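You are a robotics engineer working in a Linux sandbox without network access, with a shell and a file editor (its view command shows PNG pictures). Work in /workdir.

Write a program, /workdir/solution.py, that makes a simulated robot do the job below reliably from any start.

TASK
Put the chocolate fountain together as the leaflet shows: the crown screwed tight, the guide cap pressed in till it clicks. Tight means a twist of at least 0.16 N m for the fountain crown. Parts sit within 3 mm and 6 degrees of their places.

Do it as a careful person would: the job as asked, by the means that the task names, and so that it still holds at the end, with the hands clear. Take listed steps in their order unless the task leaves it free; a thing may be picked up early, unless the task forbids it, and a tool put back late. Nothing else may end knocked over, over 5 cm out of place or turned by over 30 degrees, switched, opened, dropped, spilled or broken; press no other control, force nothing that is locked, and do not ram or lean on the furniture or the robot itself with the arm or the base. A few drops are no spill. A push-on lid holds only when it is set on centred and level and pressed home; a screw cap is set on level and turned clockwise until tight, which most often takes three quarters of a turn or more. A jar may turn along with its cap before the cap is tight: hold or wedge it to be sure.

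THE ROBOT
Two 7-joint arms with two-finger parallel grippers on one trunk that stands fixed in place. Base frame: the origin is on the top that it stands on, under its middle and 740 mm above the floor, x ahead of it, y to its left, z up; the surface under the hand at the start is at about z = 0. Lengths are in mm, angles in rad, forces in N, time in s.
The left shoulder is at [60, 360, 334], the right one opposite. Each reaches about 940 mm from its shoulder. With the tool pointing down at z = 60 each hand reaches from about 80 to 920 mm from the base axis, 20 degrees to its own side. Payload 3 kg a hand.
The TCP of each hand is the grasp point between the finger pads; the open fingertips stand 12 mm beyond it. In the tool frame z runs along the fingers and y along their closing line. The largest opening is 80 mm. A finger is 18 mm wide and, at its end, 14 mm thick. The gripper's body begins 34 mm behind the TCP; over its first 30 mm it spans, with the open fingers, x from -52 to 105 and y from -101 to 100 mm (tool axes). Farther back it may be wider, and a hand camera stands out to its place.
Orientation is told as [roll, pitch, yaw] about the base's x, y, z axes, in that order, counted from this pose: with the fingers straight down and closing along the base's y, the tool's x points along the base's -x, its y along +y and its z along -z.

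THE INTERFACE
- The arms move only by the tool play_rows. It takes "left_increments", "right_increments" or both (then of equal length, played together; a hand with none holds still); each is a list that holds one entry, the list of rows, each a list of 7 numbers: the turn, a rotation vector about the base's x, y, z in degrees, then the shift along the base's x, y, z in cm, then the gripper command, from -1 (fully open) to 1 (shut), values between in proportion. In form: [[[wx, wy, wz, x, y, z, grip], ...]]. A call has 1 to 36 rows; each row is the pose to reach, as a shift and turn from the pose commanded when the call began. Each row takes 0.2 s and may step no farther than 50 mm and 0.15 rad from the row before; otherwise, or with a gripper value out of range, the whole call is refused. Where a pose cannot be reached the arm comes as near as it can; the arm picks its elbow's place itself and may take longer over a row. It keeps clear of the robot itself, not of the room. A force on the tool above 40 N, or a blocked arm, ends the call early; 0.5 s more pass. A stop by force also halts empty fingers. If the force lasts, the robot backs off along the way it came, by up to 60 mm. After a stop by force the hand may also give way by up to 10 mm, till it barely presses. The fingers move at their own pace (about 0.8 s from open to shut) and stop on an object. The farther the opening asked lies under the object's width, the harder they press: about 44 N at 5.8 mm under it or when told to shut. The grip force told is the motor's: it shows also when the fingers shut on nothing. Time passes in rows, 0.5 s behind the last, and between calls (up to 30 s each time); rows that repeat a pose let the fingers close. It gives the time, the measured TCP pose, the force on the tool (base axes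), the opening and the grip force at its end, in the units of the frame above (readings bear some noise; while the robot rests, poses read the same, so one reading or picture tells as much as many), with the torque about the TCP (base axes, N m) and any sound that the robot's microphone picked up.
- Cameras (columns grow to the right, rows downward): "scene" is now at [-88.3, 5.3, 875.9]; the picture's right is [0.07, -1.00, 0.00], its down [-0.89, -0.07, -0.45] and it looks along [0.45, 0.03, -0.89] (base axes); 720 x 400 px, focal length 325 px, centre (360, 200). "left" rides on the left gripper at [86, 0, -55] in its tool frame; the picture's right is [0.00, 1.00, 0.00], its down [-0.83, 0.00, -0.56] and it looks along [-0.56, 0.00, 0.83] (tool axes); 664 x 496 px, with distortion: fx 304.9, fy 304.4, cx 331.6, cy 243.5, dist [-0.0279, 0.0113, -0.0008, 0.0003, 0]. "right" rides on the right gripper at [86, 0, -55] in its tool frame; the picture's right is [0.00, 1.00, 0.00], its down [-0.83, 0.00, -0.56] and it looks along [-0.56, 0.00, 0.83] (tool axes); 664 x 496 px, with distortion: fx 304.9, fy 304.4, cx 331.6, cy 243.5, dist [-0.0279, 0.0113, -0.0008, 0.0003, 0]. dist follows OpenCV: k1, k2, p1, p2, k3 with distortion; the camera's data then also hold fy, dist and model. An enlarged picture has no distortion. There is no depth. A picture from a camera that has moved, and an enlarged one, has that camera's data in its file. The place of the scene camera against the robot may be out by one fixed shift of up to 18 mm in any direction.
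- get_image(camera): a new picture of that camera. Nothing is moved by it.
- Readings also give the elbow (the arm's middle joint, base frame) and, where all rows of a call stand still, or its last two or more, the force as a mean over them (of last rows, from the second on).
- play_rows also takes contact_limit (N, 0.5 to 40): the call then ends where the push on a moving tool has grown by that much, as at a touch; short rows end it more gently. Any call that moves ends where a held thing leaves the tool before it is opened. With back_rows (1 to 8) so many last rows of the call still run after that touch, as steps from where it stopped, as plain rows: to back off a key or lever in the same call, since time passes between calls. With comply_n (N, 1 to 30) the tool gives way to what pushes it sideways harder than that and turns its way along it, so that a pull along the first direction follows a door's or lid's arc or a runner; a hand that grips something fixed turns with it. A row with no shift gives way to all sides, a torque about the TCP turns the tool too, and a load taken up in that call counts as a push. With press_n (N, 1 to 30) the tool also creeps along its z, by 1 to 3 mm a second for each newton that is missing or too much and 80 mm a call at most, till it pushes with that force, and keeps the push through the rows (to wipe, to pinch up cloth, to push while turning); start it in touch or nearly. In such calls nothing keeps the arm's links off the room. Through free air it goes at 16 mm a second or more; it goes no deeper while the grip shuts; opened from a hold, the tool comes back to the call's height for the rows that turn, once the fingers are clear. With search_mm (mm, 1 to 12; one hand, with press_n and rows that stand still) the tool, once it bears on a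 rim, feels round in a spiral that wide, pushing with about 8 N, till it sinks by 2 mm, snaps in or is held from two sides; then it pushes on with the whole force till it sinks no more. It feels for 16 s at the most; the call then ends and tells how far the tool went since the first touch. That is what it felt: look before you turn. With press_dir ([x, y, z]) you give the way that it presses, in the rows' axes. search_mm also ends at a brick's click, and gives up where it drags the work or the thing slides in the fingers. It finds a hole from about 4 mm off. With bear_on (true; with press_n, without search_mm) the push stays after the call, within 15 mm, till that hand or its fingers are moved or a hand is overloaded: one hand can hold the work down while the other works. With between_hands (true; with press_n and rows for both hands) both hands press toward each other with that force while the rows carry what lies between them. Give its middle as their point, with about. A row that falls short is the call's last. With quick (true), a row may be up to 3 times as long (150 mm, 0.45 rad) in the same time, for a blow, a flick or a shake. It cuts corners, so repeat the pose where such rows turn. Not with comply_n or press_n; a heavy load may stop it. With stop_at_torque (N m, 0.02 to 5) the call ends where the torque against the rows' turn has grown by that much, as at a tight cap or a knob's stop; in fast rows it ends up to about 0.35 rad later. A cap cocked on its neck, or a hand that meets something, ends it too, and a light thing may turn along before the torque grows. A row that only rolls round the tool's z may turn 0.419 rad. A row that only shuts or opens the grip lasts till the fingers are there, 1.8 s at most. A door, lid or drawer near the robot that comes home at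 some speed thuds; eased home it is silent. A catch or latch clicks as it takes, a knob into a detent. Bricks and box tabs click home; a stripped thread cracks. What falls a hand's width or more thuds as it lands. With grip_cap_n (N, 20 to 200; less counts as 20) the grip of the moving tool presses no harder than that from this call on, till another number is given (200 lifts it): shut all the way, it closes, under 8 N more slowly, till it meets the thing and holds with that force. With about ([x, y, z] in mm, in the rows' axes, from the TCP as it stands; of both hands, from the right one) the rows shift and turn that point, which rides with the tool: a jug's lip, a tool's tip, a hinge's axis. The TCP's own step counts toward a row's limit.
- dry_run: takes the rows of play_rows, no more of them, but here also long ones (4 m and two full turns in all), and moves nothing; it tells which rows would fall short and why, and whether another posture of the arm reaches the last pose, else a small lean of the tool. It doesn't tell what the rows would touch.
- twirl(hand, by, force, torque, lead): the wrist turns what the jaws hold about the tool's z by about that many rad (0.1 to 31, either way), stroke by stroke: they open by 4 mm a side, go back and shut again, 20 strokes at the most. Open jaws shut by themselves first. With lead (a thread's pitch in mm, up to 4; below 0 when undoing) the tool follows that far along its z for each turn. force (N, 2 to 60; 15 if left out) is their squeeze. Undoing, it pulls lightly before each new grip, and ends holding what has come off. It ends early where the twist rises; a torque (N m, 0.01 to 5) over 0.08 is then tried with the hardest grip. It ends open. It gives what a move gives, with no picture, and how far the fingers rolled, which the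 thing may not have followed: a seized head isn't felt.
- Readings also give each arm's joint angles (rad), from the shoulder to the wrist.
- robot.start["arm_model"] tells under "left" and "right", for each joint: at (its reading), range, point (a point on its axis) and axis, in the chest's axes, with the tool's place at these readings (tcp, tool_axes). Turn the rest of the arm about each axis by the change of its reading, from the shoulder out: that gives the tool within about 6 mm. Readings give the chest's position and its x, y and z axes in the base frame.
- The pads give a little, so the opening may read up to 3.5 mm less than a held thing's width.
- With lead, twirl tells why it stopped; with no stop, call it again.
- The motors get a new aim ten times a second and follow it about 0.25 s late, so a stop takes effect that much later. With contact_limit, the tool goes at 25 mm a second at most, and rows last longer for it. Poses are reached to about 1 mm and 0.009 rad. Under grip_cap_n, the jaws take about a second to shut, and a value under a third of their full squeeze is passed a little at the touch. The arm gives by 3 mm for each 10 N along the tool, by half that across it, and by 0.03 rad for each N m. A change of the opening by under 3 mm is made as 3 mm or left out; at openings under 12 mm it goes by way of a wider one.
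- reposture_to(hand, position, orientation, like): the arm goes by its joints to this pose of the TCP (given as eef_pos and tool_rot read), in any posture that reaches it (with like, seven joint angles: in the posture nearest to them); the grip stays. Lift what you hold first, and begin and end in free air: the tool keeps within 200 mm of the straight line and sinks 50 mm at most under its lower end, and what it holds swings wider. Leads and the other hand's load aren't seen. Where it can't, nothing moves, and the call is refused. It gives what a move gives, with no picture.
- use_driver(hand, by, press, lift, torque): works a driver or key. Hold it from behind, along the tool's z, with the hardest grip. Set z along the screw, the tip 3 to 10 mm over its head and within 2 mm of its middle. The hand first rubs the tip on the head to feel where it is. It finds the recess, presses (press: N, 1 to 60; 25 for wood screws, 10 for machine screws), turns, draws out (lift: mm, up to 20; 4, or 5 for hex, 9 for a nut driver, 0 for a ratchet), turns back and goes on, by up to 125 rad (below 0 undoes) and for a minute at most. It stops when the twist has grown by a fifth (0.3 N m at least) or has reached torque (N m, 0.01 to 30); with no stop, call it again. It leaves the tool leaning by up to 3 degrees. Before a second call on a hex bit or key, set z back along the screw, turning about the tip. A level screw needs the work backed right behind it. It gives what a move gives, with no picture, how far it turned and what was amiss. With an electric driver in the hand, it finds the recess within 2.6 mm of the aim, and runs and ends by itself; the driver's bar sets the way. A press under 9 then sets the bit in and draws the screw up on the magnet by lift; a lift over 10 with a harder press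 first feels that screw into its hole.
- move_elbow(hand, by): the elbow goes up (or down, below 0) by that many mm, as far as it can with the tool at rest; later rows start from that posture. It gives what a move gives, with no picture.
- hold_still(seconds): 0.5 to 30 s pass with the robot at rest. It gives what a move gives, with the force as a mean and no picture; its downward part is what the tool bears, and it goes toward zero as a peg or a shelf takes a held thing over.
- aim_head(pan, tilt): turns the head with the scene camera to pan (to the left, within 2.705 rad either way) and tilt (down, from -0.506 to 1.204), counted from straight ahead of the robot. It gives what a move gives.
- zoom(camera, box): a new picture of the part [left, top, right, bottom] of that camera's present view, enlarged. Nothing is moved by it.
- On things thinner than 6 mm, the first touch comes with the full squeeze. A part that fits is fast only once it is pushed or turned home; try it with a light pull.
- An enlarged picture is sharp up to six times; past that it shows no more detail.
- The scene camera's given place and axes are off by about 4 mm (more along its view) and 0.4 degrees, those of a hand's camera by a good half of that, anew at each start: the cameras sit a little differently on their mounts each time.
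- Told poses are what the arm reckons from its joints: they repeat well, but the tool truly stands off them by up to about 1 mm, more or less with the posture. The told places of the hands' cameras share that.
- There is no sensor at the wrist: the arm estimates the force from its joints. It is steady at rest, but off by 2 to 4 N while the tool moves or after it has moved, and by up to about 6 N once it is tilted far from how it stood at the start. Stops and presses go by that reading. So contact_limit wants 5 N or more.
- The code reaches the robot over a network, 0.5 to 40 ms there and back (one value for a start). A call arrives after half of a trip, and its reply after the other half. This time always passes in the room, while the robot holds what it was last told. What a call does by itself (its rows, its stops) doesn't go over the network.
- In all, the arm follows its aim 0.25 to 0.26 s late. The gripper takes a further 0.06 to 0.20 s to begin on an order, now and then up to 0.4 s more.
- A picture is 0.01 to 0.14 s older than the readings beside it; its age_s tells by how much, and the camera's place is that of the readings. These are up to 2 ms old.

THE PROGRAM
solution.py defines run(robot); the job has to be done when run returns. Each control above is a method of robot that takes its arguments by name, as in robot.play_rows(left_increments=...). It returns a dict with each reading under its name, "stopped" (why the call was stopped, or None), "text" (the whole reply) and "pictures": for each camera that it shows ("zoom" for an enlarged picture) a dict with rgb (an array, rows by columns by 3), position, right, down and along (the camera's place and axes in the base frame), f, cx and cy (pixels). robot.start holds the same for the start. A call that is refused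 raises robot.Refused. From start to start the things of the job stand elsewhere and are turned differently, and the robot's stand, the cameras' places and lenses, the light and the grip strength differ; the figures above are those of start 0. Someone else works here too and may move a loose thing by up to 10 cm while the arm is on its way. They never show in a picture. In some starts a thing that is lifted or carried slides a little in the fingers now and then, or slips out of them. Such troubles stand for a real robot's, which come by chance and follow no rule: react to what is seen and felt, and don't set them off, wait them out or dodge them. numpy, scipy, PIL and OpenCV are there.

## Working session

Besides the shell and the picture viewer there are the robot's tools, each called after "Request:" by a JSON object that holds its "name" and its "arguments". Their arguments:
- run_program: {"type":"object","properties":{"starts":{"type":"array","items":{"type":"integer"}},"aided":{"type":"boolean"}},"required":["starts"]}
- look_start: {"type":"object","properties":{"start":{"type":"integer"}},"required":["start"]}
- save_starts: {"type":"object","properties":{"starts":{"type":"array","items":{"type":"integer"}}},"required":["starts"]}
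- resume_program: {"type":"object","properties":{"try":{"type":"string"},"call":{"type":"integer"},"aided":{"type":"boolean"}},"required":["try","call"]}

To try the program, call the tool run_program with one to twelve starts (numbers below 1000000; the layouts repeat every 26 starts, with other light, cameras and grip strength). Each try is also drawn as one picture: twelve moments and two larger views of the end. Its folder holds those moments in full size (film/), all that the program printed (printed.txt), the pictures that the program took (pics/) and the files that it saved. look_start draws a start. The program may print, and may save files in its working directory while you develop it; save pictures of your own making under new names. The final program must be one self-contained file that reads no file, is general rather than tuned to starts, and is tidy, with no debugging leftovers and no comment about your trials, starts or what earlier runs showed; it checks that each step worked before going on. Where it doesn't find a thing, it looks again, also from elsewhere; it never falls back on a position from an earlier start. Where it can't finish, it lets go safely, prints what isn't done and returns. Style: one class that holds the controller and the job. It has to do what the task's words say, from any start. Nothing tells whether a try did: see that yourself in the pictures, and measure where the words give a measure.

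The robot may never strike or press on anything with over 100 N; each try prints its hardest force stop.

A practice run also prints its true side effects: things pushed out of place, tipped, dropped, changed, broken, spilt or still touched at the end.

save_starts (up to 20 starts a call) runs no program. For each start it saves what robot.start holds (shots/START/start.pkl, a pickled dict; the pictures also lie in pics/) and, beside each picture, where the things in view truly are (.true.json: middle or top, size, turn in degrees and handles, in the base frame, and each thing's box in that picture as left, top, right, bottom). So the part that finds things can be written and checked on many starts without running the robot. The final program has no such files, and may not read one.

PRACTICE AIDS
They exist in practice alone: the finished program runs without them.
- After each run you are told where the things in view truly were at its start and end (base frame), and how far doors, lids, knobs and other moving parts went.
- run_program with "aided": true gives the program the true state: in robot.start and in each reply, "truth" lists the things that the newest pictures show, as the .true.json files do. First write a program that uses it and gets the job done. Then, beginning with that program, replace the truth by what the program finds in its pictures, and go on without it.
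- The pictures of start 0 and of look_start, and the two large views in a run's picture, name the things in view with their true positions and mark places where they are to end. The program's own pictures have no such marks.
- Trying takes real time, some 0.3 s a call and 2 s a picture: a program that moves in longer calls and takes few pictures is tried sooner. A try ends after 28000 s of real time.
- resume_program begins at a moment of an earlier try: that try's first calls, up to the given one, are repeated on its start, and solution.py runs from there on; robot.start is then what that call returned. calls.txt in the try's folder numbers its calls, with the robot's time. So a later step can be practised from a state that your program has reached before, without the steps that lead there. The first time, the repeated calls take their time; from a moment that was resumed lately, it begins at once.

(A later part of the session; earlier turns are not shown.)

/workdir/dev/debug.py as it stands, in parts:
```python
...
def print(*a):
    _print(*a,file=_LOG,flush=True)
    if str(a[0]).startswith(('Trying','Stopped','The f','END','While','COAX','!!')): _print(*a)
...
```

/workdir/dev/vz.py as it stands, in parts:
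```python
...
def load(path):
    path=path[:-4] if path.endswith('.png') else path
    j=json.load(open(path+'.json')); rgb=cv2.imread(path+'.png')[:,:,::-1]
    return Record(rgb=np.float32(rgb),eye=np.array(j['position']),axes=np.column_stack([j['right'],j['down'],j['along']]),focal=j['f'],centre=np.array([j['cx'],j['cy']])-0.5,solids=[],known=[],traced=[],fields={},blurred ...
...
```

```bash
cd /workdir; grep -v "^stock" runs/032_start84/log.txt | cut -c1-230 | head -120
```

```text
inspect #10 t42 base [503.1 -28.3 12.3] tilt 0.0 yaw 0.2 m[0.95]  ERR [-0.9 0.7 0.3] tilt 0.0 TOP [] yaw 1.2
inspect #12 t47 base [503.3 -29.5 12.4] tilt 0.0 yaw -1.1 m[0.97]  ERR [-0.7 -0.5 0.4] tilt 0.0 TOP [] yaw -0.1
inspect #14 t52 base [504.2 -29.6 12.4] tilt 0.0 yaw -1.3 m[0.95]  ERR [0.2 -0.6 0.4] tilt 0.0 TOP [] yaw -0.3
lens error right [0.62 0.49 -0.37]
inspect #18 t63 base [503.6 -29.1 12.0] tilt 0.0 yaw -1.2 m[0.96]  ERR [-0.4 -0.1 -0.0] tilt 0.0 TOP [] yaw -0.2
   reaches right [620 -73 29] [-0.28 0.39 -0.88] roll -0.9 True
   reaches right [620 -73 29] [-0.34 0.34 -0.88] roll -1.1 True
   reaches right [620 -73 29] [-0.39 0.29 -0.88] roll -1.2 True
   reaches right [620 -73 29] [-0.43 0.22 -0.88] roll -1.4 True
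   reaches right [620 -73 29] [-0.46 0.16 -0.88] roll -1.5 True
inspect #27 t79 coupling [621.0 -74.0 12.1] tilt 0.0 yaw 21.7 m[0.91]  ERR [0.0 -1.0 -5.9] tilt 0.0 yaw -0.3
   reaches right [621 -74 29] [-0.28 0.39 -0.88] roll -0.9 True
   reaches right [621 -74 29] [-0.33 0.34 -0.88] roll -1.1 True
   reaches right [621 -74 29] [-0.38 0.29 -0.88] roll -1.2 True
   reaches right [621 -74 29] [-0.42 0.23 -0.88] roll -1.4 True
   reaches right [621 -74 29] [-0.45 0.16 -0.88] roll -1.5 True
grasp right cost 8.6 tool tilt 0.50 roll -1.5 lean 0.50 room 22 strain 0.2 elbow [319.9, -335.0, 530.3] q [-0.1 0.7 0.6 1.9 -0.6 0.7 -2.0]
!! set aside #36 drive coupling lean 0.50
hold #37 t88 coupling [620.6 -74.0 51.8] tilt 0.3 yaw 21.6 m[0.87]  ERR [0.6 0.0 -6.2] tilt 0.0 yaw 0.6
    in hand [7.3 -0.0 15.0] was [7.4 -0.0 14.9] axis [-27.3 0.3] gap 21.0
   reaches right [615 -263 30] [-0.03 0.38 -0.92] roll -0.7 True
   reaches right [614 -263 30] [-0.18 0.34 -0.92] roll -1.1 True
   #41 {'contact_limit': 7} pos [615.0, -263.5, 29.5] F [0.5, 0.5, 1.1] T [0.08, 0.11, 0.14] gap 21.0 touch []
   #42 {'contact_limit': 7} pos [615.0, -263.1, 29.4] F [1.8, 0.2, 1.1] T [0.11, 0.2, 0.12] gap 21.0 touch []
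release #42 at -71.3 over seat tilt 0.10 F [1.8, 0.2, 1.1]
inspect #49 t110 coupling [615.0 -264.5 11.9] tilt 0.0 yaw -22.8 m[0.92]  ERR [0.0 -0.5 -6.1] tilt 0.0 yaw 0.2
grasp right cost 0.0 tool tilt 0.00 roll -0.9 lean 0.00 room 34 strain 0.0 elbow [282.1, -411.1, 567.9] q [-0.4 0.5 0.6 2.1 -0.5 0.6 -1.5]
top #55 t121 base [504.0 -29.6 12.0] tilt 0.0 yaw -0.8 m[0.94]  ERR [-0.0 -0.6 -0.0] tilt 0.0 TOP [] yaw 0.2
hold #56 t121 coupling [473.6 -54.5 122.7] tilt 0.5 yaw -1.1 m[0.89]  ERR [0.6 -0.6 -6.3] tilt 0.0 yaw -0.1
    in hand [0.4 -0.0 15.6] was [-0.2 0.1 15.7] axis [0.4 -0.1] gap 21.0
   #60 {'contact_limit': 7} pos [503.8, -29.7, 99.4] F [0.9, -0.2, 3.0] T [-0.04, 0.06, 0.11] gap 21.0 touch []
release #60 at -0.2 over seat tilt 0.00 F [0.9, -0.2, 3.0]
seat 0.3 #65 t132 coupling [503.8 -29.6 84.3] tilt 0.3 yaw -0.7 m[0.92]  ERR [0.8 -0.6 -5.7] tilt 0.0 yaw 0.3
   reaches left [442 -227 112] [0.35 0.33 -0.88] roll -0.6 True
   reaches left [442 -227 112] [0.40 0.27 -0.88] roll -0.8 True
inspect #72 t151 base [503.1 -28.3 7.6] tilt 0.0 yaw 3.9 m[0.94]  ERR [-0.9 0.7 -4.4] tilt 0.0 TOP [] yaw 4.9
inspect #74 t156 base [503.7 -29.8 7.5] tilt 0.0 yaw 3.0 m[0.95]  ERR [-0.3 -0.8 -4.5] tilt 0.0 TOP [] yaw 4.0
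inspect #76 t161 base [502.4 -30.0 7.7] tilt 0.0 yaw -1.2 m[0.91]  ERR [-1.6 -1.0 -4.3] tilt 0.0 TOP [] yaw -0.2
lens error left [-0.47 0.83 4.42]
inspect #79 t166 auger [440.0 -228.7 9.9] tilt 0.0 yaw -131.5 m[0.87]  ERR [-1.0 -0.7 -2.1] tilt 0.0 yaw -40.5
   reaches left [440 -229 111] [0.30 0.37 -0.88] roll -0.5 True
   reaches left [440 -229 111] [0.35 0.32 -0.88] roll -0.6 True
grasp left cost 6.4 tool tilt 0.00 roll -0.5 lean 0.00 room 7 strain 0.0 elbow [261.9, 191.9, 528.0] q [0.5 0.7 0.6 1.5 -0.5 1.0 -1.0]
!! #86 thud
   #86 {} pos [465.0, -62.1, 239.8] F [-0.6, -0.7, -2.1] T [0.0, -0.08, -0.11] gap 80.0  ['heard: thud']
!! DROP #86 auger row 4 from [461 -127 239] base [503 -29]
Trying again: the auger slipped out.
inspect #93 t188 auger [459.1 -126.9 11.6] tilt 0.0 yaw -70.5 m[0.93]  ERR [-0.9 -0.9 -0.4] tilt 0.0 yaw 0.5
grasp left cost 0.5 tool tilt 0.00 roll -0.3 lean 0.00 room 20 strain 0.0 elbow [248.1, 252.8, 579.0] q [0.3 0.5 0.7 1.9 -0.4 0.9 -0.8]
top #99 t198 base [502.7 -29.5 12.0] tilt 0.0 yaw -0.4 m[0.90]  ERR [-1.3 -0.5 -0.0] tilt 0.0 TOP [] yaw 0.6
hold #101 t198 auger [530.7 -56.1 123.0] tilt 1.0 yaw -89.9 m[0.91]  ERR [-1.5 -1.1 -1.0] tilt 1.0 yaw 0.1
    in hand [-1.5 0.9 101.2] was [-1.1 0.3 101.4] axis [-0.2 -0.6] gap 21.4
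release #105 at -0.1 over seat tilt 0.01 F [-0.5, 0.3, 2.3]
seat -0.5 #111 t210 auger [502.4 -29.9 97.5] tilt 0.2 yaw -90.7 m[0.91]  ERR [-0.8 -1.0 -0.5] tilt 0.0 yaw 0.3
inspect #115 t219 tube [497.1 -214.1 12.2] tilt 0.0 yaw -0.0 m[0.87]  ERR [-0.9 -0.1 0.2] tilt 0.0
grasp left cost 0.0 tool tilt 0.00 roll -0.8 lean 0.00 room 77 strain 0.0 elbow [282.1, 199.0, 512.1] q [0.4 0.8 0.7 1.4 -0.5 1.1 -1.3]
top #121 t229 base [503.1 -29.5 12.0] tilt 0.0 yaw -96.6 m[0.72]  ERR [-0.9 -0.5 0.0] tilt 0.0 TOP [] yaw -5.6
hold #122 t229 tube [544.3 -62.7 239.3] tilt 0.2 yaw 14.2 m[0.92]  ERR [-0.9 -0.5 0.3] tilt 0.0
    in hand [-0.4 -0.3 127.8] was [-0.1 0.0 127.5] axis [0.1 -0.1] gap 29.0
release #126 at -0.1 over seat tilt 0.00 F [-1.8, 0.3, 3.1]
seat -0.0 #131 t245 tube [503.4 -29.7 72.0] tilt 0.1 yaw 14.2 m[0.88]  ERR [-0.7 -0.7 -0.0] tilt 0.0
inspect #135 t256 large tier [452.3 328.5 12.3] tilt 0.0 yaw -0.0 m[0.87]  ERR [-0.7 -0.5 -0.2] tilt 0.0
grasp left cost 0.0 tool tilt 0.00 roll 0.8 lean 0.00 room 73 strain 0.0 elbow [171.0, 377.8, 640.8] q [-0.6 0.1 0.6 2.7 -0.2 0.3 0.1]
top #141 t265 base [503.5 -29.7 12.0] tilt 0.0 yaw -98.5 m[0.77]  ERR [-0.5 -0.7 0.0] tilt 0.0 TOP ['[-0.5 -0.7]'] yaw -7.5
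hold #142 t265 large tier [560.1 33.7 240.0] tilt 0.6 yaw -36.7 m[0.85]  ERR [-0.9 -0.5 -0.5] tilt 0.0
    in hand [-0.6 -0.9 35.5] was [-0.2 0.0 35.2] axis [-0.4 -0.3] gap 34.6
release #146 at 62.7 over seat tilt 0.00 F [-1.1, 0.3, -3.4]
seat 0.2 #151 t277 large tier [503.0 -28.0 99.2] tilt 0.3 yaw -37.1 m[0.91]  ERR [-1.0 -0.1 0.7] tilt 0.0
inspect #156 t291 spacer [592.2 -380.5 12.1] tilt 0.0 yaw 0.0 m[0.94]  ERR [0.2 -0.5 0.1] tilt 0.0
grasp right cost 0.0 tool tilt 0.00 roll 0.8 lean 0.00 room 133 strain 0.0 elbow [257.1, -449.9, 578.0] q [-0.6 0.5 0.5 2.2 -0.5 0.5 0.3]
!! #161 thud
   #161 {} pos [529.8, -68.3, 260.2] F [1.1, 0.6, 1.4] T [-0.06, 0.07, 0.2] gap 79.8  ['heard: thud, thud']
!! DROP #161 spacer row 14 from [530 -68 260] base [503 -30]
Trying again: the spacer slipped out.
   rummage spacer 900 q 0.80 [578 -124 29] tilt 90
!! examine True at [578 -124 29] -> #169 t324 spacer [581.3 -134.6 31.0] tilt 89.8 yaw 17.0 m[0.94]  ERR [0.4 -0.0 0.1] tilt 90.0
   reaches right [576 -117 34] [-0.24 0.37 -0.90] roll -0.6 True
   reaches right [578 -117 40] [-0.37 0.33 -0.87] roll -0.5 True
   reaches right [578 -125 31] [-0.19 0.44 -0.88] roll -0.8 True
   reaches right [578 -125 31] [-0.26 0.40 -0.88] roll -0.9 True
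   reaches right [578 -125 31] [-0.32 0.36 -0.88] roll -1.1 True
inspect #176 t333 spacer [581.4 -134.7 31.1] tilt 89.8 yaw 17.0 m[0.95]  ERR [0.5 -0.1 0.1] tilt 90.0
!! examine True at [578 -125 31] -> #180 t338 spacer [581.4 -134.7 31.4] tilt 89.8 yaw 17.0 m[0.94]  ERR [0.5 -0.1 0.4] tilt 90.0
   reaches right [576 -117 31] [-0.10 0.41 -0.91] roll -0.7 True
   reaches right [577 -117 34] [-0.24 0.37 -0.90] roll -0.6 True
   reaches right [579 -117 40] [-0.37 0.33 -0.87] roll -0.5 True
   reaches right [579 -125 31] [-0.19 0.44 -0.88] roll -0.8 True
   reaches right [579 -125 31] [-0.26 0.40 -0.88] roll -0.9 True
   reaches right [579 -125 31] [-0.32 0.36 -0.88] roll -1.1 True
grasp right cost 23.6 tool tilt 0.51 roll -0.5 lean 2.00 room 12 strain 0.0 elbow [284.1, -393.0, 570.0] q [-0.4 0.6 0.9 2.1 -0.7 0.7 -1.2]
!! set aside #190 spacer lean 2.00
hold #191 t352 spacer [592.4 -131.3 68.8] tilt 89.8 yaw 17.0 m[0.93]  ERR [0.5 -0.7 -0.2] tilt 90.0
    in hand [19.9 0.1 1.7] was [20.2 -0.1 0.8] axis [-52.1 0.4] gap 36.3
   reaches right [562 -272 43] [0.16 0.54 -0.83] roll -0.3 True
   #194 {'contact_limit': 7} pos [562.2, -271.2, 41.9] F [1.0, 0.7, 1.4] T [0.08, 0.22, 0.22] gap 36.3 touch []
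   #195 {'contact_limit': 7} pos [561.1, -271.2, 41.7] F [2.1, 0.3, 1.6] T [0.14, 0.33, 0.3] gap 36.3 touch []
release #195 at -104.9 over seat tilt 1.40 F [2.1, 0.3, 1.6]
   reaches right [566 -264 33] [-0.21 -0.76 -0.62] roll -0.3 True
   reaches right [566 -264 33] [-0.16 -0.59 -0.79] roll -0.3 True
   reaches right [564 -272 31] [0.47 0.09 -0.88] roll 0.8 True
inspect #205 t374 spacer [560.1 -284.5 30.9] tilt 89.8 yaw -15.8 m[0.95]  ERR [-0.2 -0.8 -0.0] tilt 90.0
!! examine True at [563 -275 31] -> #209 t382 spacer [560.1 -284.4 30.9] tilt 89.9 yaw -15.7 m[0.96]  ERR [-0.2 -0.7 -0.0] tilt 90.0
   reaches right [565 -267 31] [-0.18 -0.71 -0.68] roll -0.3 True
   reaches right [563 -275 31] [-0.08 0.47 -0.88] roll -0.8 True
grasp right cost 8.1 tool tilt 0.82 roll -0.3 lean 0.75 room 25 strain 0.0 elbow [203.0, -267.9, 613.1] q [-2.3 -0.3 2.5 2.4 0.4 0.6 -2.0]
!! #213 stopped in row 9 (right hand): the arm was blocked (forearm on something outside); the commanded pose is now the measured one
   #213 {'contact_limit': 7} pos [566.7, -268.3, 42.5] F [1.0, 1.2, 0.7] T [-0.21, -0.12, -0.01] gap 56.1 stopped in row 9 (right hand): the arm was blocked (forearm on something outside); the commanded pose is now the measured on
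!! #214 stopped in row 3 (right hand): the arm was blocked (forearm on something outside); the commanded pose is now the measured one
   #214 {'contact_limit': 7} pos [567.9, -268.8, 41.1] F [0.6, 1.1, 0.2] T [-0.24, -0.13, 0.09] gap 56.1 stopped in row 3 (right hand): the arm was blocked (forearm on something outside); the commanded pose is now the measured one
Trying again: the hand met something on its way to the spacer.
   reaches right [566 -266 30] [-0.18 -0.70 -0.69] roll -0.3 True
   reaches right [564 -274 29] [0.47 0.09 -0.88] roll 0.8 True
inspect #222 t411 spacer [560.2 -284.6 31.1] tilt 89.8 yaw -15.8 m[0.96]  ERR [-0.0 -0.9 0.2] tilt 90.0
!! examine True at [563 -275 31] -> #226 t419 spacer [560.3 -284.3 31.1] tilt 89.9 yaw -15.8 m[0.93]  ERR [-0.0 -0.7 0.1] tilt 90.0
   reaches right [565 -267 31] [-0.19 -0.71 -0.68] roll -0.3 True
   reaches right [563 -275 31] [-0.08 0.47 -0.88] roll -0.8 True
grasp right cost 8.1 tool tilt 0.82 roll -0.3 lean 0.75 room 25 strain 0.0 elbow [199.0, -246.0, 607.2] q [-2.1 -0.4 2.3 2.3 0.5 0.6 -2.0]
!! #230 stopped in row 6 (right hand): the arm was blocked (forearm on something outside); the commanded pose is now the measured one
   #230 {'contact_limit': 7} pos [567.0, -267.5, 59.5] F [0.8, 3.0, 1.4] T [-0.39, -0.09, 0.07] gap 56.1 stopped in row 6 (right hand): the arm was blocked (forearm on something outside); the commanded pose is now the measured one
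!! #231 stopped in row 3 (right hand): the arm was blocked (forearm on something outside); the commanded pose is now the measured one
```

View /workdir/runs/032_start84/film.png

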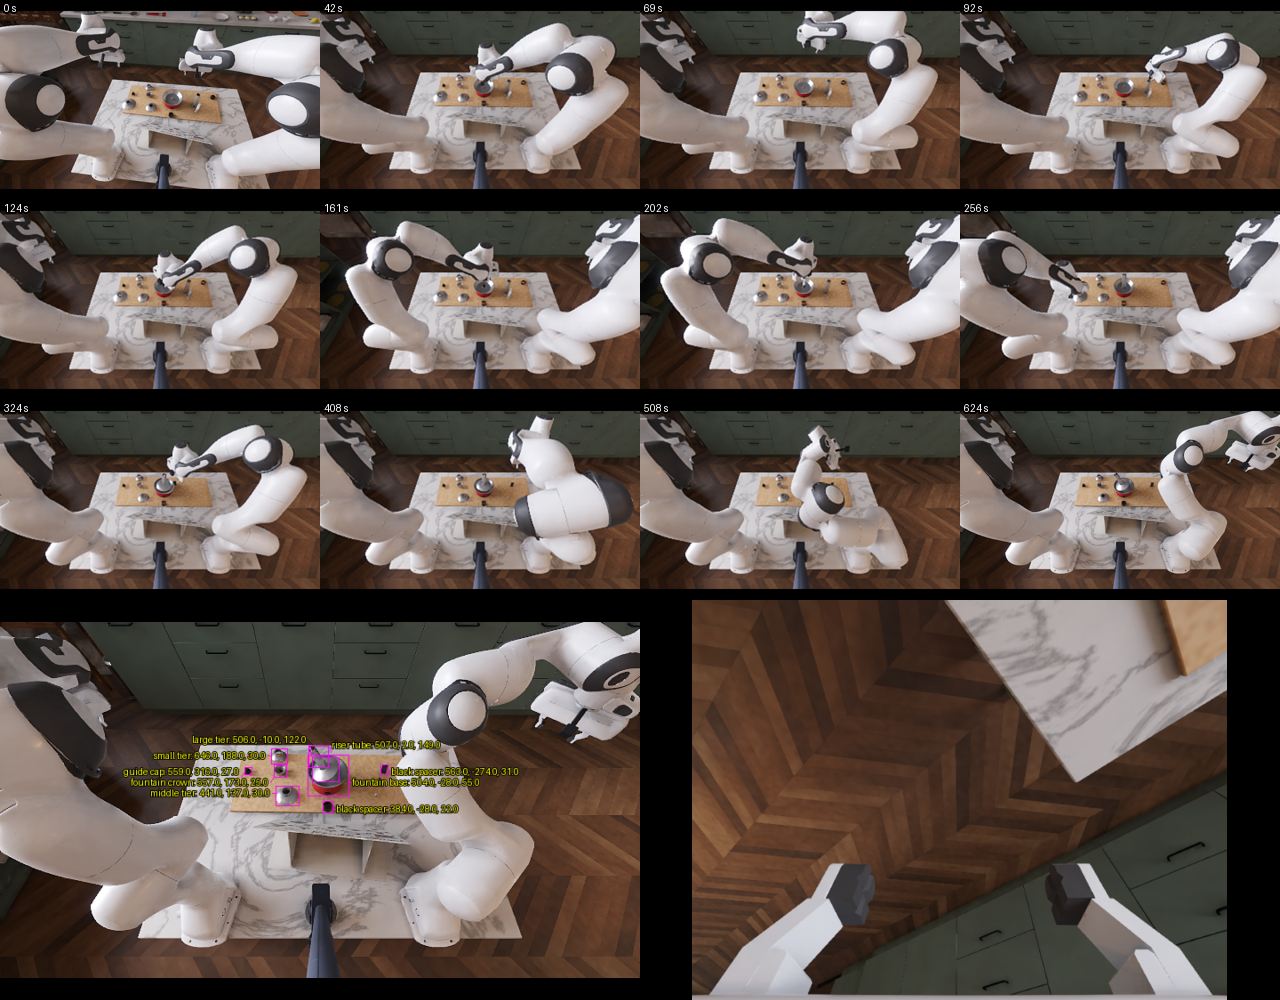

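```bash
cd /workdir; for d in runs/030_* runs/032_start67 runs/032_start52; do echo $d; grep -h "^grasp" $d/log.txt | sed -E 's/grasp (.).*elbow (\[[^]]*\]) q \[([^ ]*) ([^ ]*) ([^ ]*) .*/\1\5/' | tr '\n' ' '; echo; grep -c "LOW ELBOW" $d/log.txt; done; grep -h "LOW ELB" runs/032_start84/log.txt | head -3; grep "^grasp" runs/032_start84/log.txt | tail -7 | cut -c1-200; python3 - <<'E'
import pickle
s=pickle.load(open('/workdir/shots/0/start.pkl','rb'))
m=s['arm_model']['right']
for k,v in m.items(): print(k,v)
E
```

```text
runs/030_start46
l0.5 l0.5 l0.5 r0.2 l0.2 r0.1 r0.5 r0.7 r0.1 l0.3 l0.6 l0.1 
2
runs/030_start52
l0.3 l0.4 r0.5 r0.8 r0.6 r2.1 r2.3 l0.4 r2.2 r0.4 
0
runs/030_start57
r0.5 r0.9 r0.7 l0.6 l0.7 l0.6 r0.8 l0.5 l0.8 l0.3 
0
runs/030_start61
l0.6 l0.9 r0.4 l1.4 r0.3 l0.9 r0.2 r0.3 l1.2 l2.4 l2.5 l0.8 
0
runs/030_start66

0
runs/030_start67
r0.3 r0.8 r0.2 l0.2 r0.5 r0.5 r0.6 r0.3 r0.5 r0.4 l0.2 r0.4 
0
runs/030_start69
r0.7 r0.4 r0.8 r0.1 r0.4 r0.0 l0.3 r0.2 r0.3 r0.6 l0.4 l0.2 l0.1 
0
runs/030_start71
l0.5 l0.6 r0.2 l0.6 l0.4 l0.7 l0.7 r0.1 r0.3 l0.4 l0.0 
4
runs/032_start67
r0.5 r0.5 r0.3 l0.2 r0.5 r0.4 r0.4 r0.6 r0.2 r0.3 r0.3 l0.2 r0.3 r0.2 
0
runs/032_start52
r0.7 r0.6 r0.6 r0.4 r0.8 r2.0 r2.1 r2.3 r2.3 r2.2 r2.3 r2.2 
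0
   LOW ELBOW #264 right [153.8, -51.0, 383.0] [564.5, -267.6, 77.7]
   LOW ELBOW #265 right [153.8, -51.0, 383.0] [564.4, -267.5, 77.8]
   LOW ELBOW #279 right [133.9, -45.0, 379.1] [564.2, -263.6, 85.8]
grasp right cost 8.1 tool tilt 0.82 roll -0.3 lean 0.75 room 25 strain 0.0 elbow [203.0, -267.9, 613.1] q [-2.3 -0.3 2.5 2.4 0.4 0.6 -2.0]
grasp right cost 8.1 tool tilt 0.82 roll -0.3 lean 0.75 room 25 strain 0.0 elbow [199.0, -246.0, 607.2] q [-2.1 -0.4 2.3 2.3 0.5 0.6 -2.0]
grasp right cost 8.1 tool tilt 0.82 roll -0.3 lean 0.75 room 25 strain 0.0 elbow [190.0, -206.9, 592.0] q [-1.9 -0.5 2.1 2.3 0.7 0.7 -2.2]
grasp right cost 8.1 tool tilt 0.82 roll -0.3 lean 0.75 room 25 strain 0.0 elbow [177.9, -155.9, 559.9] q [-1.8 -0.7 2.0 2.3 0.9 0.8 -2.3]
grasp right cost 8.1 tool tilt 0.82 roll -0.3 lean 0.75 room 25 strain 0.0 elbow [161.0, -101.0, 505.0] q [-1.6 -0.9 1.8 2.3 1.2 1.0 -2.4]
grasp right cost 8.1 tool tilt 0.82 roll -0.3 lean 0.75 room 25 strain 0.0 elbow [154.9, -78.1, 469.1] q [-1.6 -1.1 1.8 2.3 1.3 1.1 -2.5]
grasp right cost 8.1 tool tilt 0.82 roll -0.3 lean 0.75 room 25 strain 0.0 elbow [148.3, -57.0, 417.0] q [-1.6 -1.3 1.7 2.2 1.4 1.3 -2.5]
at [0.32707, 0.0089, 0.08988, 1.9162, -0.00087, 1.21876, 0.41731]
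range [[-2.86234, 2.86234], [-1.72788, 1.72788], [-2.86234, 2.86234], [0.10472, 3.03687], [-2.86234, 2.86234], [-0.57596, 3.12414], [-3.64774, 2.07694]]
point [[60.0, -360.0, 0.0], [60.0, -360.0, 0.0], [62.7, -359.1, 316.0], [138.1, -325.7, 315.3], [493.5, -168.1, 259.4], [493.5, -168.1, 259.4], [573.7, -132.6, 152.3]]
axis [[0.0, 0.0, 1.0], [-0.3213, 0.947, 0.0], [0.0084, 0.0029, 1.0], [-0.4051, 0.9143, 0.0008], [0.8574, 0.3802, -0.3469], [-0.4054, 0.9142, 0.0], [-0.002, -0.0009, -1.0]]
slides [False, False, False, False, False, False, False]
tcp [573.5, -132.7, 52.3]
tool_axes [[-1.0, 0.0, 0.002], [0.0, 1.0, -0.0009], [-0.002, -0.0009, -1.0]]
```

```bash
cd /workdir; ls; ls runs | tail -20; wc -l src/*
```

```text
dev
pics
runs
shots
solution.py
src
start0
tmp
030_start46
030_start52
030_start57
030_start61
030_start66
030_start67
030_start69
030_start71
031_start78
031_start80
031_start81
031_start84
031_start90
031_start92
031_start95
031_start98
032_start52
032_start66
032_start67
032_start84
   69 src/a_geometry.py
  128 src/b_shapes.py
  119 src/c_parts.py
  273 src/d_vision.py
  728 src/e_job.py
 1317 total
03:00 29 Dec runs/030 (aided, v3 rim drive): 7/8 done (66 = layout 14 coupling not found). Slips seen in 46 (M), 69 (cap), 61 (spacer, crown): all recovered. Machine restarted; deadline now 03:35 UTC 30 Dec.
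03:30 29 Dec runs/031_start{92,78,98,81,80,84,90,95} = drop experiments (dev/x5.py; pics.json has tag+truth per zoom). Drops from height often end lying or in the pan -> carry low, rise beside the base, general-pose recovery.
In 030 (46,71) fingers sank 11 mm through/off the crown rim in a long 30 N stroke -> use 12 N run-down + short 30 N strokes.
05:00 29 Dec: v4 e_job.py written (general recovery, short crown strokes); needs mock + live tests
```

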